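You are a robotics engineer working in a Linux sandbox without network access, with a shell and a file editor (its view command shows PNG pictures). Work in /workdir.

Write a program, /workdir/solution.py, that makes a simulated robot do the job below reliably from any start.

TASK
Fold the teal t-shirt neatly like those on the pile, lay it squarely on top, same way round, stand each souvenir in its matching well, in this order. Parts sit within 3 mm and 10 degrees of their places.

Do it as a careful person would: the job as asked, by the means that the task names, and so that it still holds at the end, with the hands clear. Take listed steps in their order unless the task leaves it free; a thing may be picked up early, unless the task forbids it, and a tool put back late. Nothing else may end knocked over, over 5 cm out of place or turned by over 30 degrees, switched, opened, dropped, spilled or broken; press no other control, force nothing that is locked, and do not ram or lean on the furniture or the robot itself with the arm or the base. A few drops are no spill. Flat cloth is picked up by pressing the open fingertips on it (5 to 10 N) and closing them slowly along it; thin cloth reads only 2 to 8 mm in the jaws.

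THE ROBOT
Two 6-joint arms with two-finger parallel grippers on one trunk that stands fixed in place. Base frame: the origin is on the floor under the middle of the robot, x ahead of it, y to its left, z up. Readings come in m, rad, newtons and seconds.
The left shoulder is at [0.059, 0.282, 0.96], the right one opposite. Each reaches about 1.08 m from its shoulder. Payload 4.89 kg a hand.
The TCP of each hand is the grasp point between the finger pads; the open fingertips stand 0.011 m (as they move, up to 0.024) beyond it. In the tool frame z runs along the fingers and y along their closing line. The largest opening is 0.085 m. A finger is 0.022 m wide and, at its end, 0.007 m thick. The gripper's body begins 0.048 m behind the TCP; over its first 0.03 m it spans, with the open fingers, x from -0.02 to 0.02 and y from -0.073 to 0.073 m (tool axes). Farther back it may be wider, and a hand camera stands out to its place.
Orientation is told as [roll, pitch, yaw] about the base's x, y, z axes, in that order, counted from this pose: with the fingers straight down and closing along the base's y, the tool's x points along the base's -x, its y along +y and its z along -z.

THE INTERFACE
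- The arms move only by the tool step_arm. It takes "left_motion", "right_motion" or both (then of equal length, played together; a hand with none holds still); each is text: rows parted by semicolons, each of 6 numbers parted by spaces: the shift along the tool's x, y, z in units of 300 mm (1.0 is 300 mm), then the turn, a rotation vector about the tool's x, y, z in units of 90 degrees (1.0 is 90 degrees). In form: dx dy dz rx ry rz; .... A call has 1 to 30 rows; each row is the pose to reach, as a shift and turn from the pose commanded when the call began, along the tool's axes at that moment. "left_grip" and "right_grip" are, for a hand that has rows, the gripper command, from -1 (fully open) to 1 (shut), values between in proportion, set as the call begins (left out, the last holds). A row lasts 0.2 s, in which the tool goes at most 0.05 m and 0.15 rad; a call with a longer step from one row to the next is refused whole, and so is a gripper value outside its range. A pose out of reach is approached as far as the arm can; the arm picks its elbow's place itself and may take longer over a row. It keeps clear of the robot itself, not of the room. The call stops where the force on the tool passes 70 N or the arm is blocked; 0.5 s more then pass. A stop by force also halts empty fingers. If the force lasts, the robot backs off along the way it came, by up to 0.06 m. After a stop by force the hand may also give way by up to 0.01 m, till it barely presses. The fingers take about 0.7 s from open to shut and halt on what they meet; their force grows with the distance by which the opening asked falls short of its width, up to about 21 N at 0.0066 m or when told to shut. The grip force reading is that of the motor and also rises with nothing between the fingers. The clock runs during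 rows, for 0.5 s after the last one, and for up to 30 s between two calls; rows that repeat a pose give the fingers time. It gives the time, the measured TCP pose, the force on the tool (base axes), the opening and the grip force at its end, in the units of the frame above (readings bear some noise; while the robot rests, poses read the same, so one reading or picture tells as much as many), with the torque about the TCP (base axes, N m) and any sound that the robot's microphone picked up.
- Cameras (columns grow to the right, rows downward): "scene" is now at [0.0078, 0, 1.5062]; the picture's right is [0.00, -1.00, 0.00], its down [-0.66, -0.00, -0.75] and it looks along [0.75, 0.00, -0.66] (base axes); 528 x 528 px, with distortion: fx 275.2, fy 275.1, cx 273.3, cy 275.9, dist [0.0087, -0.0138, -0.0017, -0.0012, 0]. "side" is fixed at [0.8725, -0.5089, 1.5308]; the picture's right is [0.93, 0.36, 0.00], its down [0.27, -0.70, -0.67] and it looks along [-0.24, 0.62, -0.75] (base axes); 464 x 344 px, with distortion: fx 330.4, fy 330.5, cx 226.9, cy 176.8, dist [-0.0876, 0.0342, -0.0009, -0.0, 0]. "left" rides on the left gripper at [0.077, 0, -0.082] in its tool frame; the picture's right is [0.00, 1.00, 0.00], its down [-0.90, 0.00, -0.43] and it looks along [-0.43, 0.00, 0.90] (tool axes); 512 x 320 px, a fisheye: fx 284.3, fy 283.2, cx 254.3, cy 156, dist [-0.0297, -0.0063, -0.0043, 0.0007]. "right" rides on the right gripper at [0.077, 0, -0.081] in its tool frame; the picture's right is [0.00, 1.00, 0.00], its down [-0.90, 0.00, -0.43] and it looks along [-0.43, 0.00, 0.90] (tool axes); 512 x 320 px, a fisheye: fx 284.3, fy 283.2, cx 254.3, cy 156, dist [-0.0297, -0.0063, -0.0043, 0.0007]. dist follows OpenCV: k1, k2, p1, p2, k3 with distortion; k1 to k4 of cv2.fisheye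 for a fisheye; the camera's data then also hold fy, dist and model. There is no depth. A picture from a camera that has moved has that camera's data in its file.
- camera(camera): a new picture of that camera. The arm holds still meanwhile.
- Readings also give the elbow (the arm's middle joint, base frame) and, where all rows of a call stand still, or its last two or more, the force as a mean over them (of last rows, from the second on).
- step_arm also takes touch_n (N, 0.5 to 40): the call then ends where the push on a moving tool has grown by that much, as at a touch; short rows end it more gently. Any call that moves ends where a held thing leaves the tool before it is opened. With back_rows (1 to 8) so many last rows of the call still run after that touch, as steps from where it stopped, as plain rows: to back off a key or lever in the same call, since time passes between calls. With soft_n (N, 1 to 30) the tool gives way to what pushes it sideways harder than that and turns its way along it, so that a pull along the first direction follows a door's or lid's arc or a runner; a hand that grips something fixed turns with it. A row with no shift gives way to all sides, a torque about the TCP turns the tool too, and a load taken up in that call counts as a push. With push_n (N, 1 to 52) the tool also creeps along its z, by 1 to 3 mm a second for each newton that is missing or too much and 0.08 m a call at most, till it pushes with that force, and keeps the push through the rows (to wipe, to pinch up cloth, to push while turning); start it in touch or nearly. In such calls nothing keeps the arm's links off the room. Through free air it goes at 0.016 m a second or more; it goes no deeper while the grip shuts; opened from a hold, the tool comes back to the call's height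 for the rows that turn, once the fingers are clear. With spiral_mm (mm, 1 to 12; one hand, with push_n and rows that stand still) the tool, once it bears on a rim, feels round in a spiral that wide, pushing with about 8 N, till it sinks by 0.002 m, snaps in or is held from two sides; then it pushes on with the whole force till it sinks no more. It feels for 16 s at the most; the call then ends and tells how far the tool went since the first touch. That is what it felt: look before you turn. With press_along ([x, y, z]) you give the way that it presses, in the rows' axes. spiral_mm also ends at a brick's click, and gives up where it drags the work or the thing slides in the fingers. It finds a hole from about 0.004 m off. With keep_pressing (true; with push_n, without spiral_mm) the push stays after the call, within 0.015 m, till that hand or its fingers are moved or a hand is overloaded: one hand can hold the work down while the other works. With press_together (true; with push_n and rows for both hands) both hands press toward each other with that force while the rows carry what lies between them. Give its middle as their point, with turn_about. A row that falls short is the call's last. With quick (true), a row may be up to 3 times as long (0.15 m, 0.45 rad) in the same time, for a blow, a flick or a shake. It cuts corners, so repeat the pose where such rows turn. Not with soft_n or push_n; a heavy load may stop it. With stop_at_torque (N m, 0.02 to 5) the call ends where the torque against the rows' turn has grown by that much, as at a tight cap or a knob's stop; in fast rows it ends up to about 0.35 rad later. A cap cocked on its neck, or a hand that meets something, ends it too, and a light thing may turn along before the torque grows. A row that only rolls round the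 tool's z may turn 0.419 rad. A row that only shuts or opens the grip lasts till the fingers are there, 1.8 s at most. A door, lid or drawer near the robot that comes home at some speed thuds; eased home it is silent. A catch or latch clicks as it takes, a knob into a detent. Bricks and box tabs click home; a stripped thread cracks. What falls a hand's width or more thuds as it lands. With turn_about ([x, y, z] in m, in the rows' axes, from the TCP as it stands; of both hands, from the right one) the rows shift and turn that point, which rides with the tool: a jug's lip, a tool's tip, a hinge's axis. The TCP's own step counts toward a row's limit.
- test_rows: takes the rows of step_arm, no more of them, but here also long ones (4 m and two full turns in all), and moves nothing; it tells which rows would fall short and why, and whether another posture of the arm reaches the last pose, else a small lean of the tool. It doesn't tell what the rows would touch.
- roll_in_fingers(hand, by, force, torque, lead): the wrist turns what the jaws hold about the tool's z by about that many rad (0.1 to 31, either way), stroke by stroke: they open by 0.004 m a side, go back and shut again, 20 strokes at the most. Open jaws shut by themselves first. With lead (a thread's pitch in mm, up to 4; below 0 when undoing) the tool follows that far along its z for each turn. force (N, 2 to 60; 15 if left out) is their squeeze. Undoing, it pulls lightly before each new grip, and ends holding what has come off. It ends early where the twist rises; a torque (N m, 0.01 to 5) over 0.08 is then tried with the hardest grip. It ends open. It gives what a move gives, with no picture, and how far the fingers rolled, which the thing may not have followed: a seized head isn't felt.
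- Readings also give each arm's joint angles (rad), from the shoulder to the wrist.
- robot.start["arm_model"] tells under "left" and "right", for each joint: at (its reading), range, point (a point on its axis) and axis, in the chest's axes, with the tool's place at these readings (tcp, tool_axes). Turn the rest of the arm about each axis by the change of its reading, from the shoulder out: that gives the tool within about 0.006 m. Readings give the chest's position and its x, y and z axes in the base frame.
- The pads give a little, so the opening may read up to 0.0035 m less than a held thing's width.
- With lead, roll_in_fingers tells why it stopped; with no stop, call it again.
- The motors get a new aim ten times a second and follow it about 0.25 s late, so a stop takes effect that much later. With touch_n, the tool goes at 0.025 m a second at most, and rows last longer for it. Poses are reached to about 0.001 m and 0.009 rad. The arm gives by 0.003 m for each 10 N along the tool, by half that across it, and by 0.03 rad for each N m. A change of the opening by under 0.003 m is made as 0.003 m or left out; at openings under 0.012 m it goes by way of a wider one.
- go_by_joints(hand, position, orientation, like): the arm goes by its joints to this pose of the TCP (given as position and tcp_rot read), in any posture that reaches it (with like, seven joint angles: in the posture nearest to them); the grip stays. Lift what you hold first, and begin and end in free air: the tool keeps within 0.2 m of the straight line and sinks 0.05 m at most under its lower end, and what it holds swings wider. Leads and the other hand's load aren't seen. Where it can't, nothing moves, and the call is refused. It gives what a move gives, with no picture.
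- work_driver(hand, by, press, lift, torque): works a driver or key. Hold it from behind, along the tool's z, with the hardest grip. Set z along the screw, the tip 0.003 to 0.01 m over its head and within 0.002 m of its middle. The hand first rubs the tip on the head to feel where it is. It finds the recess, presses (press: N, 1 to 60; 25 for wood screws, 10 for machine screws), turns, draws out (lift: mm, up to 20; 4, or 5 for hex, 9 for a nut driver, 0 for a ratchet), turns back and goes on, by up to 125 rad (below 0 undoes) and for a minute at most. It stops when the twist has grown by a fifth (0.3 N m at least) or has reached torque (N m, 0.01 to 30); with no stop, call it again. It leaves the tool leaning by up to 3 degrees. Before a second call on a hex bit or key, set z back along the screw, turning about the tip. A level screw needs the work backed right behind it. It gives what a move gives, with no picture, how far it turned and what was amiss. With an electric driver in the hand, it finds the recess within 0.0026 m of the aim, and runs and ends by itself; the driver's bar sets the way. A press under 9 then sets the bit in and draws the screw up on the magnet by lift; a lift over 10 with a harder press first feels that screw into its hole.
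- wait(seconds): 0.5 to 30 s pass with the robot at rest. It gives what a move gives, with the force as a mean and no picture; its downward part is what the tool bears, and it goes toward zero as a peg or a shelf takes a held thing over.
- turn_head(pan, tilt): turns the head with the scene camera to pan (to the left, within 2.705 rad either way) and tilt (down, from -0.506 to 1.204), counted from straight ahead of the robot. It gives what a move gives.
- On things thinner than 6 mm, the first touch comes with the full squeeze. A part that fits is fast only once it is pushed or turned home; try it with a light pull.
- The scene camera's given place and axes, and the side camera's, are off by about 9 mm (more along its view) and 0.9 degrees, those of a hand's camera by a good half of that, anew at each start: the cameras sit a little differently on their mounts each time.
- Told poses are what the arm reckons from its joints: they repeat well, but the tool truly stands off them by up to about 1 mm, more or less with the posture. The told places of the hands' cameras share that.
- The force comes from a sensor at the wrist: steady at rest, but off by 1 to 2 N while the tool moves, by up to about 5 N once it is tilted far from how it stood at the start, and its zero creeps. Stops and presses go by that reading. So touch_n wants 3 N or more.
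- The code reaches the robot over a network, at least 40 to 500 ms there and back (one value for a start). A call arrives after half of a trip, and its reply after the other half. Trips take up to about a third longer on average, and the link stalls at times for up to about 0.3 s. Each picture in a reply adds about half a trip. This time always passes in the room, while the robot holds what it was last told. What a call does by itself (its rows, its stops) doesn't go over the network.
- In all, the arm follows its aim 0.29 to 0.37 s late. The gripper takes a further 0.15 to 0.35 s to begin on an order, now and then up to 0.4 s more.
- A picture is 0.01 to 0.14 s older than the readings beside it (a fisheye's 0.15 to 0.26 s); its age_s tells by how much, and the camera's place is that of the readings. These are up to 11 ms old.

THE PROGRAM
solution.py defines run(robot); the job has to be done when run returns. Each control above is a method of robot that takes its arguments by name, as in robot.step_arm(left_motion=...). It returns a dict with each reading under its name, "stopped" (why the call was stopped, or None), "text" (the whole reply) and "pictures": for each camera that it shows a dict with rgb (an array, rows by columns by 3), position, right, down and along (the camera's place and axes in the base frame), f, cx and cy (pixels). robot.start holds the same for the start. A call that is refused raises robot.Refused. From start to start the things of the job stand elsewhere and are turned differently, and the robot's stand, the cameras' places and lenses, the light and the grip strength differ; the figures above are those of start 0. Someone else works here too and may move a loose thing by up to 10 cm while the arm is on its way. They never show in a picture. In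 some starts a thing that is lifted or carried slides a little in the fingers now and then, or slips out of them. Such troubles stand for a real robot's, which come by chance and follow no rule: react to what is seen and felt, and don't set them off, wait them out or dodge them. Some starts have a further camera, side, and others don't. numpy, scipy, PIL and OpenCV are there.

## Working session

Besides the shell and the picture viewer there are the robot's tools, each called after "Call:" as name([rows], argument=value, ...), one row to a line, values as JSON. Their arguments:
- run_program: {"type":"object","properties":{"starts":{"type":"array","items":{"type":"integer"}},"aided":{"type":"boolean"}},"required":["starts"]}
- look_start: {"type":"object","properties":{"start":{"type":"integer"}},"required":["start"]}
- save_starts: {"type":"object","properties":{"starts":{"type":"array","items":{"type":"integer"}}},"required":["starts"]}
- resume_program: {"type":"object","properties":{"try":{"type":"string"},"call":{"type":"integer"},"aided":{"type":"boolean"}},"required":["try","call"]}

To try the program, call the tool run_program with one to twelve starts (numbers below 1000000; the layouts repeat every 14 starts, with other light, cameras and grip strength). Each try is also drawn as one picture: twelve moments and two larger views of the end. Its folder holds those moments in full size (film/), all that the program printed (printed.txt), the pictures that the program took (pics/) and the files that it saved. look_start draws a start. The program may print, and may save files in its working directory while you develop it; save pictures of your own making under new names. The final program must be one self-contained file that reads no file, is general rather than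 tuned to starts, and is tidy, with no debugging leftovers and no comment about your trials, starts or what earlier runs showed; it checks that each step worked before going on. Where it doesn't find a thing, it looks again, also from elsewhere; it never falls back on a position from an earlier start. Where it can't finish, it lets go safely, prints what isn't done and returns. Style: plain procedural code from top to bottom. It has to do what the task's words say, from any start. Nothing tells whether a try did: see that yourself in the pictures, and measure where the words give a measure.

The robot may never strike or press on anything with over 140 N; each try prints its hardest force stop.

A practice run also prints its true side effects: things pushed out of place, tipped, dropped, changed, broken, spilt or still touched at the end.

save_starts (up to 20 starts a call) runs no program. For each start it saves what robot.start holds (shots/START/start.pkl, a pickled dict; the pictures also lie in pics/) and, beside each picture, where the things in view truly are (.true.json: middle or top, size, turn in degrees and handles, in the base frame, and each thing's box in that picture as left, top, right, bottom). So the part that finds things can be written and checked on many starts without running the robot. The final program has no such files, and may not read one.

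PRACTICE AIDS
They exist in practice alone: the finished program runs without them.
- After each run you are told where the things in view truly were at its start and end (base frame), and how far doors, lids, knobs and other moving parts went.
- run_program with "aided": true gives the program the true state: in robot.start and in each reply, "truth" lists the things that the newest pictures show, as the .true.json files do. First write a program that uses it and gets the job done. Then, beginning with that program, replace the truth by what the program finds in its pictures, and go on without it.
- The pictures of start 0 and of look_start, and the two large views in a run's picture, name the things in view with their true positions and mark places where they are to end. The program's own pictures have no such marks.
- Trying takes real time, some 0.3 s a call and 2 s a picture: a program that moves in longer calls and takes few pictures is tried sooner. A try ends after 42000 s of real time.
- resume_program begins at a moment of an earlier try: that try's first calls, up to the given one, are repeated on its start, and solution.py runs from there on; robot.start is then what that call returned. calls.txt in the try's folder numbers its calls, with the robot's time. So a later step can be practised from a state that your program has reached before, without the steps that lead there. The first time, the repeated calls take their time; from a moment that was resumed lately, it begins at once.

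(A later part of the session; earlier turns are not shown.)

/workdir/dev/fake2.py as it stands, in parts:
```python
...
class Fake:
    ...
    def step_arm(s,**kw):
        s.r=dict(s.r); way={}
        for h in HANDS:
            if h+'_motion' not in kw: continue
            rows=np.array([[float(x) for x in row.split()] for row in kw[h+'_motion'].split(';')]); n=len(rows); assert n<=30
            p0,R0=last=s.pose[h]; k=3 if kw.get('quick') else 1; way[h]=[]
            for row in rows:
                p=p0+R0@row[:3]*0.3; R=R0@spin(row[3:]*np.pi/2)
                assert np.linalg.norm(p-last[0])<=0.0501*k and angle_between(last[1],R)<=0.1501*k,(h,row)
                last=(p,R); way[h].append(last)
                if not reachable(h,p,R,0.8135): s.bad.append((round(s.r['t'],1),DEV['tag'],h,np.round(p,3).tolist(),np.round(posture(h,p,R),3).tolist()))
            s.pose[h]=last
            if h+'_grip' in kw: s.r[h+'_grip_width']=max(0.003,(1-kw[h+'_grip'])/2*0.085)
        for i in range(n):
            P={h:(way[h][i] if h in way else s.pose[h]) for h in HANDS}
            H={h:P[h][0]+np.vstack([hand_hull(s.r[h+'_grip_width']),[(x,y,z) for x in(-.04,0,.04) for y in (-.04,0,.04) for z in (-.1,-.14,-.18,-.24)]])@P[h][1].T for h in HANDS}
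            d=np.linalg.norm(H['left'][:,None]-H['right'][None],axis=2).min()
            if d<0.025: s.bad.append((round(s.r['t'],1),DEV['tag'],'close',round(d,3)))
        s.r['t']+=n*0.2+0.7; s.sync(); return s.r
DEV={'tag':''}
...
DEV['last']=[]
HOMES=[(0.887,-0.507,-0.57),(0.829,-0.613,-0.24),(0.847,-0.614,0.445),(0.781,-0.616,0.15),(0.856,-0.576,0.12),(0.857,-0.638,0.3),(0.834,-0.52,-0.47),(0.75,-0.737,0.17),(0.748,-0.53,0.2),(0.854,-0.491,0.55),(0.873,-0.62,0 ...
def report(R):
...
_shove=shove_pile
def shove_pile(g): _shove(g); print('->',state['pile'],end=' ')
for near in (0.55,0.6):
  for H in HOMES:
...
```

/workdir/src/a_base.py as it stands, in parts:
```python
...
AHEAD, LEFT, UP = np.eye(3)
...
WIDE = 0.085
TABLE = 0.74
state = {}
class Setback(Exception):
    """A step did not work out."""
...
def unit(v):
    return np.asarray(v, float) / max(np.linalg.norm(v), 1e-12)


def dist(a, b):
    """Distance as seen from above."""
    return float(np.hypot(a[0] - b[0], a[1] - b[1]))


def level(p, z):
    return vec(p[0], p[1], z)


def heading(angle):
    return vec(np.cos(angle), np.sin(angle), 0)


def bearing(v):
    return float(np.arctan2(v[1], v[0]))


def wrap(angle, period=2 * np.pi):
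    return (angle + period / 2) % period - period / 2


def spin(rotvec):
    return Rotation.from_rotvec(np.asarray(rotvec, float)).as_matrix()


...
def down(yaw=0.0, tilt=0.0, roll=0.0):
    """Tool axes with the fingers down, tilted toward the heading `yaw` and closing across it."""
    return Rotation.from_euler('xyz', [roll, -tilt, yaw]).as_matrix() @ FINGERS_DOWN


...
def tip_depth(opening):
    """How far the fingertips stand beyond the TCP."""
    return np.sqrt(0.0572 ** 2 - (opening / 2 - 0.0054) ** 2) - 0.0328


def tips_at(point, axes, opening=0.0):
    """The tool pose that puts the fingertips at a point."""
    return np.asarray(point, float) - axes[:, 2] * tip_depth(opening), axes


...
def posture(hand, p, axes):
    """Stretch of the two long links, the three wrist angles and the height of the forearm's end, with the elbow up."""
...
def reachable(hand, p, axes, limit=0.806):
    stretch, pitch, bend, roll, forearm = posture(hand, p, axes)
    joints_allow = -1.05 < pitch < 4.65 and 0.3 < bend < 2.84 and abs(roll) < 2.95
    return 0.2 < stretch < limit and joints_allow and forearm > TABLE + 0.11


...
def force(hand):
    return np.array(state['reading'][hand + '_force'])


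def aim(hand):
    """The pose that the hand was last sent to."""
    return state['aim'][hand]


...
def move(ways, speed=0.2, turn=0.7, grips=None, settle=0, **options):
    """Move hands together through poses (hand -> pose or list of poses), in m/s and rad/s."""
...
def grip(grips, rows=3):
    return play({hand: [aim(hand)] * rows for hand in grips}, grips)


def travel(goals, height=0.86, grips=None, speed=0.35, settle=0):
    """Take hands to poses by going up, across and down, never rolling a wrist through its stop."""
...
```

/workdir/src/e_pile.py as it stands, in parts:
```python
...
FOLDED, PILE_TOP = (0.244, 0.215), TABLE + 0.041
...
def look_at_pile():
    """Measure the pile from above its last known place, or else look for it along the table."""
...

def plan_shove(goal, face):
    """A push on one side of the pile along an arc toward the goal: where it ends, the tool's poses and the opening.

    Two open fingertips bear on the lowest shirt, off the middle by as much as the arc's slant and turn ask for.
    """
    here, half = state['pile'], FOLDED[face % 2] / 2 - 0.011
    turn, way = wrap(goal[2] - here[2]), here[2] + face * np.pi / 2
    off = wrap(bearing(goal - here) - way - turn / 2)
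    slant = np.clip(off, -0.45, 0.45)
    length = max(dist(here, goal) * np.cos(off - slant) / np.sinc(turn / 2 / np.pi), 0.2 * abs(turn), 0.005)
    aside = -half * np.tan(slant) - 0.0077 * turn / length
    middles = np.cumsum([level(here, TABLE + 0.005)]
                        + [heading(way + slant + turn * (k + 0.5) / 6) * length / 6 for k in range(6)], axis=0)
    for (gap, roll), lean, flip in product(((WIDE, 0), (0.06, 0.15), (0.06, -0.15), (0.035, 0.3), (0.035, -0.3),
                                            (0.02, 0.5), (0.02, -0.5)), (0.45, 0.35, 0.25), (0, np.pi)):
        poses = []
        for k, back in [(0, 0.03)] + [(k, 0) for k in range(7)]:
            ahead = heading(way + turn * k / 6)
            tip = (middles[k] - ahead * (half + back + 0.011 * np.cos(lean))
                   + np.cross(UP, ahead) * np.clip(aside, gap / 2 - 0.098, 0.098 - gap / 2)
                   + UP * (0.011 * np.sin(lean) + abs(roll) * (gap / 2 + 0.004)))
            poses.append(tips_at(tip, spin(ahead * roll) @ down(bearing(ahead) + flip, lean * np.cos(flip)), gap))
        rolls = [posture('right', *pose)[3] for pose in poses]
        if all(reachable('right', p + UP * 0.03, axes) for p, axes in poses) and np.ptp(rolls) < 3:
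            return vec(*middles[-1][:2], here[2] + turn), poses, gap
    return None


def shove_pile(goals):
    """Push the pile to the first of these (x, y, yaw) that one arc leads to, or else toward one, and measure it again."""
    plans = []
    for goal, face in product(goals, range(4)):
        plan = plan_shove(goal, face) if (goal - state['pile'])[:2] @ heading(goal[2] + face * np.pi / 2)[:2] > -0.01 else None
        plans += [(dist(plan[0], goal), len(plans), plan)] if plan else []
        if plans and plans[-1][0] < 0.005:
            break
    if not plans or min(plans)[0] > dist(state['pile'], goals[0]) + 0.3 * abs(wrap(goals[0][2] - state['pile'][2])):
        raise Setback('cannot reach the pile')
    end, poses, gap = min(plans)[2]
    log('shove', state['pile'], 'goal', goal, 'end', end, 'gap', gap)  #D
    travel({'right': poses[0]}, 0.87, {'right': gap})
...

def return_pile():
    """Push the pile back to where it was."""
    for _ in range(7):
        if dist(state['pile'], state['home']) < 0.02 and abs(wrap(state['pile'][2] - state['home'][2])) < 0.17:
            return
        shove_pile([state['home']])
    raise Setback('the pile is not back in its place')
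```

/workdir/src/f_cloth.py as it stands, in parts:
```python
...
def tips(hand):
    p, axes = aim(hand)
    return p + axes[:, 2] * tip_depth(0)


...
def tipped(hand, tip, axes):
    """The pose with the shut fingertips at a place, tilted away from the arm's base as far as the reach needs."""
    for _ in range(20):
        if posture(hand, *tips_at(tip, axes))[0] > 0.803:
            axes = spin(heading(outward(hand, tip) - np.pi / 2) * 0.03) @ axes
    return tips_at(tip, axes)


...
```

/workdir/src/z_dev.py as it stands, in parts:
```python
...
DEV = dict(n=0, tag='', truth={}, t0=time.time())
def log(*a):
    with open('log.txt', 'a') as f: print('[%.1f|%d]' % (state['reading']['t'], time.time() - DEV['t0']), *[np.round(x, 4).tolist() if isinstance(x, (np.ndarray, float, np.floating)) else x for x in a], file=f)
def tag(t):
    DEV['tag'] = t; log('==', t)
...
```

Call:
run_program(starts=[0,1,2,4,5,6,7,9,10,11,12,13], aided=true)

```text
start 0: the program ran to its end; ended at 60 s after 29 calls; force stops 0; side effects: none; picture: runs/015_start0/film.png
truly, at the start (base frame, m): teal t-shirt middle [0.744, -0.255, 0.766], its own corners (two of the hem, then the upper outer ends) [[0.692, -0.284, 0.746], [0.713, -0.235, 0.742], [0.758, -0.288, 0.741], [0.727, -0.11, 0.747]], the middle of its top edge [0.78, -0.213, 0.742], 20% lying open; souvenir stand middle [0.896, 0.136, 0.747], turned -163.0 degrees; white souvenir pawn middle [0.691, 0.142, 0.762], turned -91.0 degrees; yellow souvenir cube middle [0.836, 0.264, 0.752], turned 6.0 degrees; red souvenir house middle [0.809, 0.013, 0.758], turned -1.0 degrees; purple souvenir tower middle [0.677, 0.294, 0.767], turned 101.0 degrees; orange souvenir vase middle [0.708, -0.007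, 0.763], turned 61.0 degrees
truly, at the end (base frame, m): teal t-shirt middle [0.744, -0.255, 0.766], its own corners (two of the hem, then the upper outer ends) [[0.692, -0.284, 0.746], [0.713, -0.235, 0.742], [0.758, -0.288, 0.741], [0.727, -0.11, 0.747]], the middle of its top edge [0.78, -0.213, 0.742], 20% lying open; souvenir stand middle [0.896, 0.136, 0.747], turned -163.0 degrees; white souvenir pawn middle [0.691, 0.142, 0.762], turned -91.0 degrees; yellow souvenir cube middle [0.836, 0.264, 0.752], turned 6.0 degrees; red souvenir house middle [0.809, 0.013, 0.758], turned -1.0 degrees; purple souvenir tower middle [0.677, 0.294, 0.767], turned 101.0 degrees; orange souvenir vase middle [0.708, -0.007, 0.763], turned 61.0 degrees; folded teal t-shirt middle [0.86, -0.462, 0.771], turned -95.0 degrees; folded teal t-shirt middle [0.871, -0.495, 0.75], turned -99.0 degrees
FAILED fetch Setback('cannot find the pile')

start 1: the program ran to its end; ended at 46 s after 21 calls; force stops 0; side effects: od pile was pushed out of place; picture: runs/015_start1/film.png
truly, at the start (base frame, m): teal t-shirt middle [0.861, -0.228, 0.766], its own corners (two of the hem, then the upper outer ends) [[0.818, -0.27, 0.746], [0.825, -0.217, 0.742], [0.882, -0.255, 0.741], [0.804, -0.094, 0.747]], the middle of its top edge [0.883, -0.177, 0.742], 20% lying open; souvenir stand middle [0.885, 0.235, 0.747], turned -54.0 degrees; white souvenir pawn middle [0.821, 0.095, 0.762], turned 174.0 degrees; yellow souvenir cube middle [0.729, 0.234, 0.752], turned 75.0 degrees; red souvenir house middle [1.028, -0.001, 0.758], turned 112.0 degrees; purple souvenir tower middle [0.764, -0.145, 0.767], turned 67.0 degrees; orange souvenir vase middle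 [0.749, -0.033, 0.763], turned 11.0 degrees
truly, at the end (base frame, m): teal t-shirt middle [0.861, -0.228, 0.766], its own corners (two of the hem, then the upper outer ends) [[0.818, -0.27, 0.746], [0.825, -0.217, 0.742], [0.882, -0.255, 0.741], [0.804, -0.094, 0.747]], the middle of its top edge [0.883, -0.177, 0.742], 20% lying open; souvenir stand middle [0.885, 0.235, 0.747], turned -54.0 degrees; white souvenir pawn middle [0.821, 0.095, 0.762], turned 174.0 degrees; yellow souvenir cube middle [0.729, 0.234, 0.752], turned 75.0 degrees; red souvenir house middle [1.028, -0.001, 0.758], turned 112.0 degrees; purple souvenir tower middle [0.764, -0.145, 0.767], turned 67.0 degrees; orange souvenir vase middle [0.749, -0.033, 0.763], turned 11.0 degrees; folded teal t-shirt middle [0.816, -0.757, 0.771], turned -108.0 degrees; folded teal t-shirt middle [0.822, -0.764, 0.75], turned -109.0 degrees

start 2: the program ran to its end; ended at 41 s after 21 calls; force stops 0; side effects: od pile was pushed out of place; picture: runs/015_start2/film.png
truly, at the start (base frame, m): teal t-shirt middle [0.873, -0.325, 0.766], its own corners (two of the hem, then the upper outer ends) [[0.825, -0.36, 0.746], [0.84, -0.308, 0.742], [0.891, -0.355, 0.741], [0.838, -0.183, 0.747]], the middle of its top edge [0.904, -0.278, 0.742], 20% lying open; souvenir stand middle [0.934, 0.164, 0.747], turned -143.0 degrees; white souvenir pawn middle [0.77, -0.024, 0.762], turned -117.0 degrees; yellow souvenir cube middle [0.857, -0.127, 0.752], turned 142.0 degrees; red souvenir house middle [0.676, 0.246, 0.758], turned -102.0 degrees; purple souvenir tower middle [0.791, 0.022, 0.767], turned -4.0 degrees; orange souvenir vase middle [0.773, 0.111, 0.763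], turned -160.0 degrees
truly, at the end (base frame, m): teal t-shirt middle [0.873, -0.325, 0.766], its own corners (two of the hem, then the upper outer ends) [[0.825, -0.36, 0.746], [0.84, -0.308, 0.742], [0.891, -0.355, 0.741], [0.838, -0.183, 0.747]], the middle of its top edge [0.904, -0.278, 0.742], 21% lying open; souvenir stand middle [0.934, 0.164, 0.747], turned -143.0 degrees; white souvenir pawn middle [0.77, -0.024, 0.762], turned -117.0 degrees; yellow souvenir cube middle [0.857, -0.127, 0.752], turned 142.0 degrees; red souvenir house middle [0.676, 0.246, 0.758], turned -102.0 degrees; purple souvenir tower middle [0.791, 0.022, 0.767], turned -4.0 degrees; orange souvenir vase middle [0.773, 0.111, 0.763], turned -160.0 degrees; folded teal t-shirt middle [0.949, -0.76, 0.771], turned -66.0 degrees; folded teal t-shirt middle [0.945, -0.758, 0.75], turned -63.0 degrees
FAILED back Setback('cannot reach the pile')

start 4: the program ran to its end; ended at 39 s after 21 calls; force stops 0; side effects: od pile was pushed out of place; picture: runs/015_start4/film.png
truly, at the start (base frame, m): teal t-shirt middle [0.742, -0.218, 0.766], its own corners (two of the hem, then the upper outer ends) [[0.685, -0.236, 0.746], [0.716, -0.192, 0.742], [0.748, -0.253, 0.741], [0.755, -0.073, 0.747]], the middle of its top edge [0.786, -0.184, 0.742], 20% lying open; souvenir stand middle [0.774, 0.062, 0.747], turned 11.0 degrees; white souvenir pawn middle [0.856, 0.294, 0.762], turned 96.0 degrees; yellow souvenir cube middle [0.687, 0.196, 0.752], turned -104.0 degrees; red souvenir house middle [0.925, 0.181, 0.758], turned -4.0 degrees; purple souvenir tower middle [0.923, -0.034, 0.767], turned -161.0 degrees; orange souvenir vase middle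 [0.614, 0.033, 0.763], turned 38.0 degrees
truly, at the end (base frame, m): teal t-shirt middle [0.742, -0.219, 0.765], its own corners (two of the hem, then the upper outer ends) [[0.684, -0.236, 0.746], [0.716, -0.192, 0.742], [0.748, -0.253, 0.741], [0.755, -0.073, 0.747]], the middle of its top edge [0.786, -0.184, 0.742], 20% lying open; souvenir stand middle [0.774, 0.062, 0.747], turned 11.0 degrees; white souvenir pawn middle [0.856, 0.294, 0.762], turned 96.0 degrees; yellow souvenir cube middle [0.687, 0.196, 0.752], turned -104.0 degrees; red souvenir house middle [0.925, 0.181, 0.758], turned -4.0 degrees; purple souvenir tower middle [0.923, -0.034, 0.767], turned -161.0 degrees; orange souvenir vase middle [0.614, 0.033, 0.763], turned 38.0 degrees; folded teal t-shirt middle [0.848, -0.761, 0.771], turned -87.0 degrees; folded teal t-shirt middle [0.868, -0.761, 0.75], turned -88.0 degrees

start 5: the program ran to its end; ended at 34 s after 21 calls; force stops 0; side effects: od pile was pushed out of place; picture: runs/015_start5/film.png
truly, at the start (base frame, m): teal t-shirt middle [0.836, -0.254, 0.766], its own corners (two of the hem, then the upper outer ends) [[0.779, -0.273, 0.746], [0.809, -0.228, 0.742], [0.843, -0.288, 0.741], [0.846, -0.109, 0.747]], the middle of its top edge [0.879, -0.219, 0.742], 21% lying open; souvenir stand middle [0.927, 0.188, 0.747], turned -145.0 degrees; white souvenir pawn middle [0.689, 0.013, 0.762], turned -130.0 degrees; yellow souvenir cube middle [0.709, 0.223, 0.752], turned 115.0 degrees; red souvenir house middle [0.786, 0.151, 0.758], turned -64.0 degrees; purple souvenir tower middle [0.72, 0.13, 0.767], turned -17.0 degrees; orange souvenir vase middle [0.65, 0.092, 0.763], turned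 89.0 degrees
truly, at the end (base frame, m): teal t-shirt middle [0.836, -0.254, 0.766], its own corners (two of the hem, then the upper outer ends) [[0.779, -0.273, 0.746], [0.809, -0.228, 0.742], [0.843, -0.288, 0.741], [0.846, -0.109, 0.747]], the middle of its top edge [0.879, -0.219, 0.742], 21% lying open; souvenir stand middle [0.927, 0.188, 0.747], turned -145.0 degrees; white souvenir pawn middle [0.689, 0.013, 0.762], turned -130.0 degrees; yellow souvenir cube middle [0.709, 0.223, 0.752], turned 115.0 degrees; red souvenir house middle [0.786, 0.151, 0.758], turned -64.0 degrees; purple souvenir tower middle [0.72, 0.13, 0.767], turned -17.0 degrees; orange souvenir vase middle [0.65, 0.092, 0.763], turned 89.0 degrees; folded teal t-shirt middle [0.931, -0.772, 0.771], turned -76.0 degrees; folded teal t-shirt middle [0.932, -0.766, 0.75], turned -74.0 degrees
FAILED back Setback('cannot reach the pile')

start 6: the program ran to its end; ended at 62 s after 33 calls; force stops 0; side effects: od pile was pushed out of place; picture: runs/015_start6/film.png
truly, at the start (base frame, m): teal t-shirt middle [0.754, -0.257, 0.766], its own corners (two of the hem, then the upper outer ends) [[0.713, -0.301, 0.746], [0.719, -0.247, 0.742], [0.777, -0.284, 0.741], [0.695, -0.124, 0.747]], the middle of its top edge [0.776, -0.206, 0.742], 20% lying open; souvenir stand middle [0.897, 0.117, 0.747], turned 65.0 degrees; white souvenir pawn middle [0.736, 0.244, 0.762], turned -51.0 degrees; yellow souvenir cube middle [0.808, 0.228, 0.752], turned 91.0 degrees; red souvenir house middle [0.641, 0.013, 0.758], turned -78.0 degrees; purple souvenir tower middle [0.657, 0.287, 0.767], turned -132.0 degrees; orange souvenir vase middle [0.642, 0.14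, 0.763], turned 129.0 degrees
truly, at the end (base frame, m): teal t-shirt middle [0.941, -0.557, 0.763], its own corners (two of the hem, then the upper outer ends) [[0.885, -0.582, 0.746], [0.914, -0.533, 0.742], [0.955, -0.575, 0.741], [0.912, -0.408, 0.748]], the middle of its top edge [0.978, -0.505, 0.742], 22% lying open; souvenir stand middle [0.897, 0.117, 0.747], turned 65.0 degrees; white souvenir pawn middle [0.736, 0.244, 0.762], turned -51.0 degrees; yellow souvenir cube middle [0.808, 0.228, 0.752], turned 91.0 degrees; red souvenir house middle [0.641, 0.013, 0.758], turned -78.0 degrees; purple souvenir tower middle [0.657, 0.287, 0.767], turned -132.0 degrees; orange souvenir vase middle [0.642, 0.14, 0.763], turned 129.0 degrees; folded teal t-shirt middle [0.836, -0.762, 0.771], turned -119.0 degrees; folded teal t-shirt middle [0.841, -0.761, 0.75], turned -120.0 degrees

start 7: the program ran to its end; ended at 38 s after 26 calls; force stops 0; side effects: od pile was pushed out of place; picture: runs/015_start7/film.png
truly, at the start (base frame, m): teal t-shirt middle [0.835, -0.301, 0.766], its own corners (two of the hem, then the upper outer ends) [[0.785, -0.334, 0.746], [0.802, -0.283, 0.742], [0.851, -0.332, 0.741], [0.805, -0.158, 0.747]], the middle of its top edge [0.867, -0.255, 0.742], 20% lying open; souvenir stand middle [0.894, 0.064, 0.747], turned 99.0 degrees; white souvenir pawn middle [0.864, -0.193, 0.762], turned -167.0 degrees; yellow souvenir cube middle [0.727, 0.041, 0.752], turned 64.0 degrees; red souvenir house middle [0.684, 0.149, 0.758], turned -83.0 degrees; purple souvenir tower middle [0.738, 0.204, 0.767], turned 44.0 degrees; orange souvenir vase middle [0.753, -0.107, 0.763], turned -84.0 degrees
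truly, at the end (base frame, m): teal t-shirt middle [0.835, -0.301, 0.766], its own corners (two of the hem, then the upper outer ends) [[0.785, -0.334, 0.746], [0.802, -0.283, 0.742], [0.851, -0.332, 0.741], [0.805, -0.158, 0.747]], the middle of its top edge [0.867, -0.255, 0.742], 20% lying open; souvenir stand middle [0.894, 0.064, 0.747], turned 99.0 degrees; white souvenir pawn middle [0.864, -0.193, 0.762], turned -167.0 degrees; yellow souvenir cube middle [0.727, 0.041, 0.752], turned 64.0 degrees; red souvenir house middle [0.684, 0.149, 0.758], turned -83.0 degrees; purple souvenir tower middle [0.738, 0.204, 0.767], turned 44.0 degrees; orange souvenir vase middle [0.753, -0.107, 0.763], turned -84.0 degrees; folded teal t-shirt middle [0.719, -0.516, 0.771], turned -83.0 degrees; folded teal t-shirt middle [0.734, -0.515, 0.75], turned -85.0 degrees
FAILED fetch Setback('cannot find the pile')

start 9: the program ran to its end; ended at 20 s after 13 calls; force stops 0; side effects: od pile was pushed out of place; picture: runs/015_start9/film.png
truly, at the start (base frame, m): teal t-shirt middle [0.826, -0.127, 0.766], its own corners (two of the hem, then the upper outer ends) [[0.766, -0.125, 0.746], [0.81, -0.094, 0.742], [0.821, -0.162, 0.741], [0.886, 0.006, 0.747]], the middle of its top edge [0.879, -0.109, 0.742], 20% lying open; souvenir stand middle [0.845, 0.183, 0.747], turned -108.0 degrees; white souvenir pawn middle [0.733, 0.337, 0.762], turned -16.0 degrees; yellow souvenir cube middle [0.638, 0.005, 0.752], turned -35.0 degrees; red souvenir house middle [0.721, 0.276, 0.758], turned -120.0 degrees; purple souvenir tower middle [0.63, 0.242, 0.767], turned 35.0 degrees; orange souvenir vase middle [0.826, 0.339, 0.763], turned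 -170.0 degrees; folded teal t-shirt middle [0.854, -0.488, 0.771], turned -58.0 degrees
truly, at the end (base frame, m): teal t-shirt middle [0.826, -0.127, 0.766], its own corners (two of the hem, then the upper outer ends) [[0.766, -0.125, 0.746], [0.81, -0.094, 0.742], [0.821, -0.162, 0.741], [0.886, 0.006, 0.747]], the middle of its top edge [0.879, -0.109, 0.742], 20% lying open; souvenir stand middle [0.845, 0.183, 0.747], turned -108.0 degrees; white souvenir pawn middle [0.733, 0.337, 0.762], turned -16.0 degrees; yellow souvenir cube middle [0.638, 0.005, 0.752], turned -35.0 degrees; red souvenir house middle [0.721, 0.276, 0.758], turned -120.0 degrees; purple souvenir tower middle [0.63, 0.242, 0.767], turned 35.0 degrees; orange souvenir vase middle [0.826, 0.339, 0.763], turned -170.0 degrees; folded teal t-shirt middle [0.897, -0.729, 0.771], turned -56.0 degrees; folded teal t-shirt middle [0.909, -0.712, 0.75], turned -57.0 degrees
FAILED out Setback('cannot reach the pile')

start 10: the program ran to its end; ended at 17 s after 11 calls; force stops 0; side effects: od pile was pushed out of place; picture: runs/015_start10/film.png
truly, at the start (base frame, m): teal t-shirt middle [0.825, -0.372, 0.766], its own corners (two of the hem, then the upper outer ends) [[0.767, -0.389, 0.746], [0.799, -0.345, 0.742], [0.83, -0.407, 0.741], [0.841, -0.227, 0.747]], the middle of its top edge [0.869, -0.339, 0.742], 20% lying open; souvenir stand middle [0.869, 0.124, 0.747], turned 100.0 degrees; white souvenir pawn middle [0.857, -0.002, 0.762], turned -74.0 degrees; yellow souvenir cube middle [0.611, -0.056, 0.752], turned 96.0 degrees; red souvenir house middle [0.747, 0.219, 0.758], turned 76.0 degrees; purple souvenir tower middle [0.666,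 0.046, 0.767], turned 58.0 degrees; orange souvenir vase middle [0.637, 0.136, 0.763], turned 144.0 degrees
truly, at the end (base frame, m): teal t-shirt middle [0.827, -0.507, 0.763], its own corners (two of the hem, then the upper outer ends) [[0.766, -0.521, 0.746], [0.804, -0.479, 0.742], [0.834, -0.528, 0.741], [0.833, -0.357, 0.748]], the middle of its top edge [0.872, -0.466, 0.742], 22% lying open; souvenir stand middle [0.869, 0.124, 0.747], turned 100.0 degrees; white souvenir pawn middle [0.857, -0.002, 0.762], turned -74.0 degrees; yellow souvenir cube middle [0.611, -0.056, 0.752], turned 96.0 degrees; red souvenir house middle [0.747, 0.219, 0.758], turned 76.0 degrees; purple souvenir tower middle [0.666, 0.046, 0.767], turned 58.0 degrees; orange souvenir vase middle [0.637, 0.136, 0.763], turned 144.0 degrees; folded teal t-shirt middle [0.875, -0.762, 0.771], turned -81.0 degrees; folded teal t-shirt middle [0.891, -0.754, 0.75], turned -82.0 degrees
FAILED fetch Setback('cannot reach the pile')

start 11: the program ran to its end; ended at 37 s after 24 calls; force stops 0; side effects: od pile was pushed out of place; picture: runs/015_start11/film.png
truly, at the start (base frame, m): teal t-shirt middle [0.748, -0.418, 0.766], its own corners (two of the hem, then the upper outer ends) [[0.689, -0.425, 0.746], [0.727, -0.387, 0.742], [0.749, -0.453, 0.741], [0.787, -0.277, 0.747]], the middle of its top edge [0.798, -0.392, 0.742], 21% lying open; souvenir stand middle [0.858, -0.077, 0.747], turned 115.0 degrees; white souvenir pawn middle [0.664, 0.009, 0.762], turned -45.0 degrees; yellow souvenir cube middle [1.024, 0.005, 0.752], turned -155.0 degrees; red souvenir house middle [0.732, -0.113, 0.758], turned -95.0 degrees; purple souvenir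 tower middle [0.612, -0.113, 0.767], turned -46.0 degrees; orange souvenir vase middle [0.806, 0.099, 0.763], turned 23.0 degrees; folded teal t-shirt middle [0.812, -0.707, 0.771], turned -77.0 degrees
truly, at the end (base frame, m): teal t-shirt middle [0.739, -0.333, 0.764], its own corners (two of the hem, then the upper outer ends) [[0.68, -0.341, 0.745], [0.723, -0.307, 0.742], [0.74, -0.368, 0.741], [0.776, -0.193, 0.745]], the middle of its top edge [0.794, -0.312, 0.742], 20% lying open; souvenir stand middle [0.858, -0.077, 0.747], turned 115.0 degrees; white souvenir pawn middle [0.664, 0.009, 0.762], turned -45.0 degrees; yellow souvenir cube middle [1.024, 0.005, 0.752], turned -155.0 degrees; red souvenir house middle [0.732, -0.113, 0.758], turned -95.0 degrees; purple souvenir tower middle [0.612, -0.113, 0.767], turned -46.0 degrees; orange souvenir vase middle [0.806, 0.099, 0.763], turned 23.0 degrees; folded teal t-shirt middle [0.775, -0.505, 0.771], turned -84.0 degrees; folded teal t-shirt middle [0.798, -0.517, 0.75], turned -86.0 degrees
FAILED fetch Setback('cannot find the pile')

start 12: the program ran to its end; ended at 39 s after 21 calls; force stops 0; side effects: od pile was pushed out of place; picture: runs/015_start12/film.png
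truly, at the start (base frame, m): teal t-shirt middle [0.767, -0.253, 0.766], its own corners (two of the hem, then the upper outer ends) [[0.714, -0.283, 0.746], [0.735, -0.233, 0.742], [0.78, -0.285, 0.741], [0.748, -0.108, 0.747]], the middle of its top edge [0.802, -0.21, 0.742], 20% lying open; souvenir stand middle [0.92, 0.2, 0.747], turned -39.0 degrees; white souvenir pawn middle [0.876, 0.046, 0.762], turned -68.0 degrees; yellow souvenir cube middle [0.681, 0.136, 0.752], turned -98.0 degrees; red souvenir house middle [0.647, 0.21, 0.758], turned -144.0 degrees; purple souvenir tower middle [0.702, 0.182, 0.767], turned -83.0 degrees; orange souvenir vase middle [0.755, 0.185, 0.763], turned 159.0 degrees
truly, at the end (base frame, m): teal t-shirt middle [0.768, -0.29, 0.764], its own corners (two of the hem, then the upper outer ends) [[0.714, -0.317, 0.746], [0.741, -0.267, 0.742], [0.783, -0.311, 0.741], [0.742, -0.141, 0.748]], the middle of its top edge [0.806, -0.24, 0.742], 22% lying open; souvenir stand middle [0.92, 0.2, 0.747], turned -39.0 degrees; white souvenir pawn middle [0.876, 0.046, 0.762], turned -68.0 degrees; yellow souvenir cube middle [0.681, 0.136, 0.752], turned -98.0 degrees; red souvenir house middle [0.647, 0.21, 0.758], turned -144.0 degrees; purple souvenir tower middle [0.702, 0.182, 0.767], turned -83.0 degrees; orange souvenir vase middle [0.755, 0.185, 0.763], turned 159.0 degrees; folded teal t-shirt middle [0.764, -0.762, 0.771], turned -84.0 degrees; folded teal t-shirt middle [0.788, -0.755, 0.75], turned -84.0 degrees

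start 13: the program ran to its end; ended at 50 s after 26 calls; force stops 0; side effects: od pile was pushed out of place; picture: runs/015_start13/film.png
truly, at the start (base frame, m): teal t-shirt middle [0.72, -0.195, 0.766], its own corners (two of the hem, then the upper outer ends) [[0.668, -0.224, 0.746], [0.689, -0.175, 0.742], [0.734, -0.228, 0.741], [0.703, -0.05, 0.747]], the middle of its top edge [0.756, -0.153, 0.742], 20% lying open; souvenir stand middle [0.918, 0.205, 0.747], turned 13.0 degrees; white souvenir pawn middle [0.794, 0.245, 0.762], turned 153.0 degrees; yellow souvenir cube middle [0.721, 0.106, 0.752], turned 10.0 degrees; red souvenir house middle [0.714, 0.003, 0.758], turned -34.0 degrees; purple souvenir tower middle [0.788, 0.05, 0.767], turned -107.0 degrees; orange souvenir vase middle [0.707, 0.22, 0.763], turned 45.0 degrees
truly, at the end (base frame, m): teal t-shirt middle [0.721, -0.195, 0.766], its own corners (two of the hem, then the upper outer ends) [[0.668, -0.224, 0.746], [0.689, -0.175, 0.742], [0.734, -0.228, 0.741], [0.703, -0.05, 0.747]], the middle of its top edge [0.756, -0.153, 0.742], 20% lying open; souvenir stand middle [0.918, 0.205, 0.747], turned 13.0 degrees; white souvenir pawn middle [0.794, 0.245, 0.762], turned 153.0 degrees; yellow souvenir cube middle [0.721, 0.106, 0.752], turned 10.0 degrees; red souvenir house middle [0.714, 0.003, 0.758], turned -34.0 degrees; purple souvenir tower middle [0.788, 0.05, 0.767], turned -107.0 degrees; orange souvenir vase middle [0.707, 0.22, 0.763], turned 45.0 degrees; folded teal t-shirt middle [0.861, -0.768, 0.771], turned -117.0 degrees; folded teal t-shirt middle [0.865, -0.766, 0.75], turned -117.0 degrees
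```

```bash
cd /workdir; for k in 0 1 2 4 5 6 7 9 10 11 12 13; do echo "-- $k"; grep -E 'shove |!!|off |shoved' runs/015_start$k/log.txt | cut -d' ' -f2- | cut -c1-190 | head -12; done
```

```text
-- 0
shove [0.8883, -0.5061, -0.5406] goal [0.8878, -0.7425, -0.5399] end [0.8671, -0.7406, -0.5399] gap 0.085
shoved [-0.1, 0.6, -0.7]
shove error [-0.023, 0.0056, -0.0465] [([0.85, -0.732, 0.771], -124.0), ([0.856, -0.737, 0.75], -126.0)]
shove [0.8441, -0.735, -0.5865] goal [0.8878, -0.7425, -0.5399] end [0.8878, -0.7425, -0.5399] gap 0.085
shoved [-3.2, 0.3, 2.5]
shove error [-0.0079, -0.0088, -0.0703] [([0.89, -0.749, 0.771], -125.0), ([0.885, -0.75, 0.75], -126.0)]
shove [0.8799, -0.7512, -0.6102] goal [0.7721, -0.5488, 0.5297] end [0.7887, -0.5412, 0.5297] gap 0.035
shoved [0.2, -2.4, 4.1]
-- 1
shove [0.829, -0.6133, -0.2424] goal [0.8293, -0.76, -0.2411] end [0.8293, -0.76, -0.2411] gap 0.085
shoved [0.8, 6.9, 6.5]
shove error [-0.011, 0.0006, -0.0545] [([0.822, -0.759, 0.771], -107.0), ([0.83, -0.766, 0.75], -109.0)]
shove [0.8182, -0.7594, -0.2956] goal [0.7807, -0.52, 0.2696] end [0.7807, -0.5199, 0.2696] gap 0.085
shoved [-0.9, -5.6, 7.9]
shove error [-0.0044, 0.0059, 0.0967] [([0.778, -0.512, 0.771], -68.0), ([0.788, -0.514, 0.75], -69.0)]
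shove [0.7763, -0.5141, 0.3663] goal [0.8293, -0.76, -0.2411] end [0.8293, -0.7601, -0.2411] gap 0.085
shoved [0.2, 6.3, 5.6]
shove error [-0.0161, 0.0029, -0.08] [([0.816, -0.757, 0.771], -108.0), ([0.822, -0.764, 0.75], -109.0)]
-- 2
shove [0.8471, -0.6135, 0.4398] goal [0.8472, -0.76, 0.4436] end [0.8472, -0.76, 0.4436] gap 0.085
shoved [-0.6, 4.7, 7.7]
shove error [0.0083, 0.0024, 0.014] [([0.857, -0.762, 0.771], -65.0), ([0.871, -0.75, 0.75], -65.0)]
shove [0.8555, -0.7576, 0.4577] goal [0.7631, -0.52, 0.3533] end [0.9334, -0.668, 0.3533] gap 0.085
shoved [-2.7, -1.9, 5.8]
shove error [0.0014, -0.0094, 0.0429] [([0.943, -0.679, 0.771], -69.0), ([0.938, -0.679, 0.75], -67.0)]
shove [0.9347, -0.6774, 0.3962] goal [0.8472, -0.76, 0.4436] end [0.9322, -0.7626, 0.4436] gap 0.085
shoved [0.0, 4.3, 6.6]
shove error [0.0096, 0.006, -0.005] [([0.949, -0.76, 0.771], -66.0), ([0.945, -0.758, 0.75], -63.0)]
-- 4
shove [0.8574, -0.5749, 0.1281] goal [0.857, -0.76, 0.1175] end [0.857, -0.76, 0.1175] gap 0.085
shoved [-0.5, 3.1, 5.0]
shove error [-0.0017, -0.0066, -0.0478] [([0.858, -0.762, 0.771], -86.0), ([0.874, -0.757, 0.75], -87.0)]
shove [0.8553, -0.7666, 0.0697] goal [0.788, -0.52, 0.3166] end [0.788, -0.52, 0.3166] gap 0.02
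shoved [1.3, -0.8, 4.2]
shove error [0.0251, 0.0152, -0.1788] [([0.814, -0.498, 0.771], -80.0), ([0.834, -0.505, 0.75], -81.0)]
shove [0.8131, -0.5048, 0.1378] goal [0.857, -0.76, 0.1175] end [0.857, -0.76, 0.1175] gap 0.085
shoved [-0.3, 2.7, 2.3]
shove error [-0.012, -0.0047, -0.0784] [([0.848, -0.761, 0.771], -87.0), ([0.868, -0.761, 0.75], -88.0)]
-- 5
shove [0.8575, -0.6384, 0.291] goal [0.8577, -0.76, 0.2938] end [0.8577, -0.76, 0.2938] gap 0.085
shoved [0.4, 3.2, 6.5]
shove error [-0.0016, -0.001, -0.0599] [([0.861, -0.76, 0.771], -77.0), ([0.876, -0.752, 0.75], -79.0)]
shove [0.8561, -0.761, 0.234] goal [0.7892, -0.52, 0.2382] end [0.9341, -0.6971, 0.2382] gap 0.085
shoved [-2.0, -1.6, 6.2]
shove error [-0.0005, -0.0076, -0.027] [([0.942, -0.703, 0.771], -78.0), ([0.941, -0.702, 0.75], -78.0)]
shove [0.9337, -0.7046, 0.2112] goal [0.8577, -0.76, 0.2938] end [0.9201, -0.7725, 0.2938] gap 0.085
shoved [1.0, 2.8, 6.4]
shove error [0.003, -0.0002, -0.0178] [([0.931, -0.772, 0.771], -76.0), ([0.932, -0.766, 0.75], -74.0)]
-- 6
shove [0.8337, -0.5196, -0.4619] goal [0.8334, -0.7556, -0.4609] end [0.831, -0.7556, -0.4609] gap 0.085
shoved [-0.3, 2.5, 5.3]
shove error [-0.0262, 0.0102, -0.0777] [([0.811, -0.747, 0.771], -121.0), ([0.816, -0.75, 0.75], -121.0)]
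shove [0.8048, -0.7454, -0.5386] goal [0.8334, -0.7556, -0.4609] end [0.8334, -0.7556, -0.4609] gap 0.085
shoved [-1.1, 1.0, 5.4]
shove error [-0.005, -0.0034, -0.0431] [([0.836, -0.76, 0.771], -119.0), ([0.837, -0.76, 0.75], -120.0)]
shove [0.8284, -0.7591, -0.504] goal [0.775, -0.5434, 0.5569] end [0.7749, -0.5431, 0.5569] gap 0.06
   off right 0.0051 0.0064 [1.3, -5.6, 11.4]
shoved [1.3, -5.6, 11.4]
   !! False stopped in row 1 (right hand): the held thing left the tool; the commanded pose is now the []
shove error [0.0155, 0.0191, -0.0982] [([0.793, -0.519, 0.771], -63.0), ([0.815, -0.532, 0.75], -68.0)]
shove [0.7904, -0.5241, 0.4587] goal [0.8334, -0.7556, -0.4609] end [0.8335, -0.7558, -0.4609] gap 0.085
-- 7
shove [0.7472, -0.7376, 0.1727] goal [0.747, -0.76, 0.1721] end [0.747, -0.76, 0.1721] gap 0.085
shoved [0.1, 1.0, 1.0]
shove error [-0.0025, -0.0057, -0.0559] [([0.749, -0.762, 0.771], -83.0), ([0.764, -0.758, 0.75], -85.0)]
shove [0.7445, -0.7657, 0.1162] goal [0.7198, -0.52, 0.0784] end [0.7198, -0.52, 0.0784] gap 0.085
   off right 0.0055 0.0117 [0.4, -4.0, 10.3]
shoved [0.4, -4.0, 10.3]
-- 9
shove [0.8545, -0.4909, 0.5747] goal [0.8544, -0.7315, 0.5767] end [0.8845, -0.7277, 0.5767] gap 0.085
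shoved [-1.3, 4.7, 8.3]
shove error [0.0136, 0.0008, 0.0481] [([0.897, -0.729, 0.771], -56.0), ([0.909, -0.712, 0.75], -57.0)]
-- 10
shove [0.8727, -0.6193, 0.2119] goal [0.8725, -0.76, 0.2097] end [0.8725, -0.76, 0.2097] gap 0.085
shoved [2.0, 3.7, 5.5]
shove error [0.0013, -0.0022, -0.0587] [([0.875, -0.762, 0.771], -81.0), ([0.891, -0.754, 0.75], -82.0)]
-- 11
shove [0.8088, -0.7079, 0.2131] goal [0.8086, -0.76, 0.2127] end [0.8086, -0.76, 0.2127] gap 0.085
shoved [0.1, 3.3, 4.5]
shove error [-0.0022, -0.0014, -0.0558] [([0.81, -0.761, 0.771], -80.0), ([0.825, -0.754, 0.75], -82.0)]
shove [0.8065, -0.7614, 0.157] goal [0.7567, -0.52, 0.1498] end [0.7567, -0.52, 0.1498] gap 0.035
shoved [-0.6, -2.0, 3.8]
-- 12
shove [0.7688, -0.6276, 0.1907] goal [0.7695, -0.76, 0.1938] end [0.7695, -0.76, 0.1938] gap 0.085
shoved [1.0, 3.1, 5.1]
shove error [-0.0, -0.0025, -0.0519] [([0.772, -0.761, 0.771], -82.0), ([0.788, -0.754, 0.75], -83.0)]
shove [0.7695, -0.7625, 0.1419] goal [0.7211, -0.52, 0.1462] end [0.7211, -0.52, 0.1462] gap 0.06
   off right 0.0056 0.0118 [0.0, -5.3, 11.1]
shoved [0.0, -5.3, 11.1]
   !! False stopped in row 1 (right hand): the held thing left the tool; the commanded pose is now the []
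shove error [0.0175, 0.0059, -0.0867] [([0.739, -0.505, 0.771], -87.0), ([0.763, -0.532, 0.75], -88.0)]
shove [0.7386, -0.5141, 0.0595] goal [0.7695, -0.76, 0.1938] end [0.7695, -0.76, 0.1938] gap 0.085
shoved [0.9, 2.8, 5.9]
shove error [-0.0065, -0.0031, -0.1092] [([0.764, -0.762, 0.771], -84.0), ([0.788, -0.755, 0.75], -84.0)]
-- 13
shove [0.859, -0.6037, -0.3987] goal [0.8588, -0.76, -0.4024] end [0.8588, -0.76, -0.4024] gap 0.085
shoved [1.4, 3.1, 6.9]
shove error [-0.0166, 0.0049, -0.0689] [([0.846, -0.756, 0.771], -117.0), ([0.852, -0.757, 0.75], -118.0)]
shove [0.8422, -0.7551, -0.4712] goal [0.7805, -0.52, 0.3135] end [0.7805, -0.5198, 0.3135] gap 0.06
   off right 0.0062 0.0087 [2.0, -6.1, 12.0]
shoved [2.0, -6.1, 12.0]
   !! False stopped in row 1 (right hand): the held thing left the tool; the commanded pose is now the []
shove error [0.0169, 0.0067, -0.0165] [([0.796, -0.508, 0.771], -71.0), ([0.826, -0.52, 0.75], -77.0)]
shove [0.7974, -0.5131, 0.297] goal [0.8588, -0.76, -0.4024] end [0.8588, -0.7601, -0.4024] gap 0.085
shoved [1.2, 1.4, 3.8]
shove error [-0.0253, 0.0082, -0.0995] [([0.837, -0.752, 0.771], -119.0), ([0.852, -0.758, 0.75], -118.0)]
shove [0.8335, -0.7519, -0.5019] goal [0.8588, -0.76, -0.4024] end [0.8588, -0.76, -0.4024] gap 0.085
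```

```bash
cd /workdir && python3 - <<'EOF'
p='/workdir/src/e_pile.py'; s=open(p).read()
a=s.index('def plan_shove'); b=s.index('def return_pile')
s=s[:a]+'''def plan_shove(goal, face):
    """A push on one side of the pile along an arc toward the goal: the pile's way, the tool's and the opening; or None.

    Two fingertips bear on the lowest shirt, off the middle by as much as the arc's slant and turn ask for.
    For more reach they come closer together and the tool leans over sideways.
    """
    here, half = state['pile'], FOLDED[face % 2] / 2 - 0.011
    turn, facing = wrap(goal[2] - here[2]), here[2] + face * np.pi / 2
    off = wrap(bearing(goal - here) - facing - turn / 2)
    slant = np.clip(off, -0.45, 0.45)
    length = max(dist(here, goal) * np.cos(off - slant) / np.sinc(turn / 2 / np.pi), 0.2 * abs(turn), 0.005)
    aside = -half * np.tan(slant) - 0.0077 * turn / length
    way = np.cumsum([here] + [(heading(facing + slant + turn * (k + 0.5) / 6) * length + UP * turn) / 6 for k in range(6)], axis=0)
    for (gap, roll), side, lean, flip in product(((WIDE, 0), (0.06, 0.07), (0.04, 0.13), (0.025, 0.22), (0.014, 0.35)),
                                                 (1, -1), (0.35, 0.25, 0.15), (0, np.pi)):
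        poses = []
        for k, back in [(0, 0.03)] + [(k, 0) for k in range(7)]:
            ahead = heading(facing + turn * k / 6)
            tip = (level(way[k], TABLE + 0.0025 + 0.011 * np.sin(lean) + roll * (gap / 2 + 0.007))
                   - ahead * (half + back + 0.011) + np.cross(UP, ahead) * np.clip(aside, gap / 2 - 0.098, 0.098 - gap / 2))
            poses.append(tips_at(tip, spin(ahead * roll * side) @ down(bearing(ahead) + flip, lean * np.cos(flip)), gap))
        if all(reachable('right', *pose, 0.808) for pose in poses) and np.ptp([posture('right', *pose)[3] for pose in poses]) < 3:
            return way, poses, gap
    return None


def shove_pile(goals):
    """Push the pile toward the easiest of these (x, y, yaw) and measure it again."""
    here, plans = state['pile'], []
    for (rank, goal), face in product(enumerate(goals), range(4)):
        plan = plan_shove(goal, face) if (goal - here) @ heading(goal[2] + face * np.pi / 2) > -0.01 else None
        if plan and dist(plan[0][-1], goal) < 0.75 * dist(here, goal) + 0.2 * abs(wrap(goal[2] - here[2])):
            plans.append((dist(plan[0][-1], goal) - 0.2 * plan[2] + 0.0005 * rank, len(plans), plan))
    if not plans:
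        raise Setback('cannot reach the pile')
    way, poses, gap = min(plans)[2]
    steps = 6 if gap > 0.05 else sum(dist(here, place) < 0.09 for place in way[:-1])
    log('shove', here, 'end', way[-1], 'gap', gap, 'steps', steps)  #D
    travel({'right': tipped('right', poses[0][0] + poses[0][1][:, 2] * tip_depth(0) + UP * 0.09, poses[0][1])}, 0.87, {'right': gap})
    if move({'right': poses[0]}) and move({'right': poses[1:steps + 2]}, 0.1, 0.4):
        state['pile'] = way[steps]
    log('shoved', force('right'))  #D
    grip({'right': WIDE}, 1) if False else None  #D
    move({'right': (aim('right')[0] + poses[steps][0] - poses[steps + 1][0] + UP * 0.005, aim('right')[1])})
    look_at_pile()
    log('shove error', state['pile'] - way[steps], [(t['centre'], t['yaw']) for t in DEV['last'] if 'folded' in t['name']])  #D


'''+s[b:]
s=s.replace("    grip({'right': WIDE}, 1) if False else None  #D\n","")
s=s.replace("    move({'right': (aim('right')[0] + poses[steps][0] - poses[steps + 1][0] + UP * 0.005, aim('right')[1])})\n","    move({'right': (aim('right')[0] + unit(poses[steps][0] - poses[steps + 1][0]) * 0.02, aim('right')[1])})\n    move({'right': tipped('right', tips('right') + UP * 0.09, aim('right')[1])})\n")
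open(p,'w').write(s)
p='/workdir/dev/fake2.py'; s=open(p).read()
s=s.replace(",(0.93,-0.6,0),(0.93,-0.55,-0.5),(0.93,-0.7,0.4)]",",(0.769,-0.628,0.19),(0.92,-0.6,0),(0.9,-0.7,0.4)]").replace("def shove_pile(g): _shove(g); print('->',state['pile'],end=' ')","def log(*a):\n    if a[0]=='shove': print('g%.0f/%d'%(a[5]*1000,a[7]),end='')\ndef shove_pile(g): t=time.time(); _shove(g); print('->',state['pile'].round(2),'%.1fs'%(time.time()-t),end=' ')").replace("for near in (0.55,0.6):","for near in (0.58,):")
open(p,'w').write(s)
EOF
python3 dev/fake2.py | cut -c1-220
```

```text
0 hem | 88 laydown | 97 sides | 131 half | 146 fetch | [ 0.7818 -0.2972  0.6   ]157 lay | 178 return | 190 end | 
   (177.6, 'return', 'close', np.float64(0.019))
0 hem | 86 laydown | 95 sides | 129 half | 144 fetch | [ 0.7818 -0.2972  0.6   ]155 lay | 175 return | 187 end | 
   (175.4, 'return', 'close', np.float64(0.019))
0 hem | 86 laydown | 98 sides | 136 half | 151 fetch | [ 0.7818 -0.2972  0.6   ]162 lay | 183 return | 195 end | 
   (182.9, 'return', 'close', np.float64(0.019))
0.58 (0.887, -0.507, -0.57) g85/6-> [ 0.79 -0.31  0.6 ] 0.3s | back g85/6-> [ 0.89 -0.51 -0.57] 0.0s 
0.58 (0.829, -0.613, -0.24) g85/6-> [ 0.78 -0.3   0.5 ] 0.1s | back g85/6-> [ 0.83 -0.61 -0.24] 0.0s 
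0.58 (0.847, -0.614, 0.445) g60/6-> [ 0.74 -0.29  0.3 ] 0.3s | back g85/6-> [ 0.85 -0.61  0.44] 0.0s 
0.58 (0.781, -0.616, 0.15) g85/6-> [ 0.74 -0.27  0.1 ] 0.1s | back g85/6-> [ 0.78 -0.62  0.15] 0.0s 
0.58 (0.856, -0.576, 0.12) g85/6-> [ 0.78 -0.3   0.4 ] 0.2s | back g85/6-> [ 0.86 -0.58  0.12] 0.0s 
0.58 (0.857, -0.638, 0.3) g60/6-> [ 0.78 -0.28  0.2 ] 0.4s | back g85/6-> [ 0.86 -0.64  0.3 ] 0.1s 
0.58 (0.834, -0.52, -0.47) g85/6-> [ 0.78 -0.31  0.6 ] 0.2s | back g85/6-> [ 0.83 -0.52 -0.47] 0.0s 
0.58 (0.75, -0.737, 0.17) g85/6-> [ 0.72 -0.27  0.1 ] 0.1s | back g85/6-> [ 0.75 -0.74  0.17] 0.0s 
0.58 (0.748, -0.53, 0.2) g85/6-> [ 0.72 -0.27  0.1 ] 0.1s | back g85/6-> [ 0.75 -0.53  0.2 ] 0.0s 
0.58 (0.854, -0.491, 0.55) g85/6-> [ 0.74 -0.31  0.6 ] 0.3s | back g85/6-> [ 0.85 -0.49  0.55] 0.0s 
0.58 (0.873, -0.62, 0.21) g60/6-> [ 0.78 -0.3   0.4 ] 0.3s | back g85/6-> [ 0.87 -0.62  0.21] 0.0s 
0.58 (0.81, -0.707, 0.21) g85/6-> [ 0.72 -0.28  0.2 ] 0.2s | back g85/6-> [ 0.81 -0.71  0.21] 0.0s 
0.58 (0.858, -0.604, -0.4) g85/6-> [ 0.78 -0.31  0.6 ] 0.2s | back g85/6-> [ 0.86 -0.6  -0.4 ] 0.0s 
0.58 (0.769, -0.628, 0.19) g85/6-> [ 0.72 -0.27  0.1 ] 0.1s | back g85/6-> [ 0.77 -0.63  0.19] 0.0s 
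0.58 (0.92, -0.6, 0) g25/2-> [ 0.89 -0.49  0.2 ] 0.4s g60/6-> [ 0.78 -0.28  0.2 ] 0.4s | back g85/6-> [ 0.92 -0.6  -0.  ] 0.0s 
0.58 (0.9, -0.7, 0.4) cannot reach the pile
```

```bash
cd /workdir && sed -i "s/(0.025, 0.22), (0.014, 0.35)),/(0.025, 0.22), (0.014, 0.35),\n                                                  (0.014, 0.55)),/" src/e_pile.py && sed -i "s/if d<0.025: s.bad.append((round(s.r\['t'\],1),DEV\['tag'\],'close',round(d,3)))/if d<0.025: s.bad.append((round(s.r['t'],1),DEV['tag'],'close',round(d,3),i,n,P['left'][0].round(2),P['right'][0].round(2)))/" dev/fake2.py && python3 dev/fake2.py | cut -c1-220 | sed -n '2p;$p'
```

```text
   (177.6, 'return', 'close', np.float64(0.019), 9, 15, array([ 0.57, -0.28,  0.9 ]), array([ 0.7 , -0.28,  0.88]))
0.58 (0.9, -0.7, 0.4) cannot reach the pile
```

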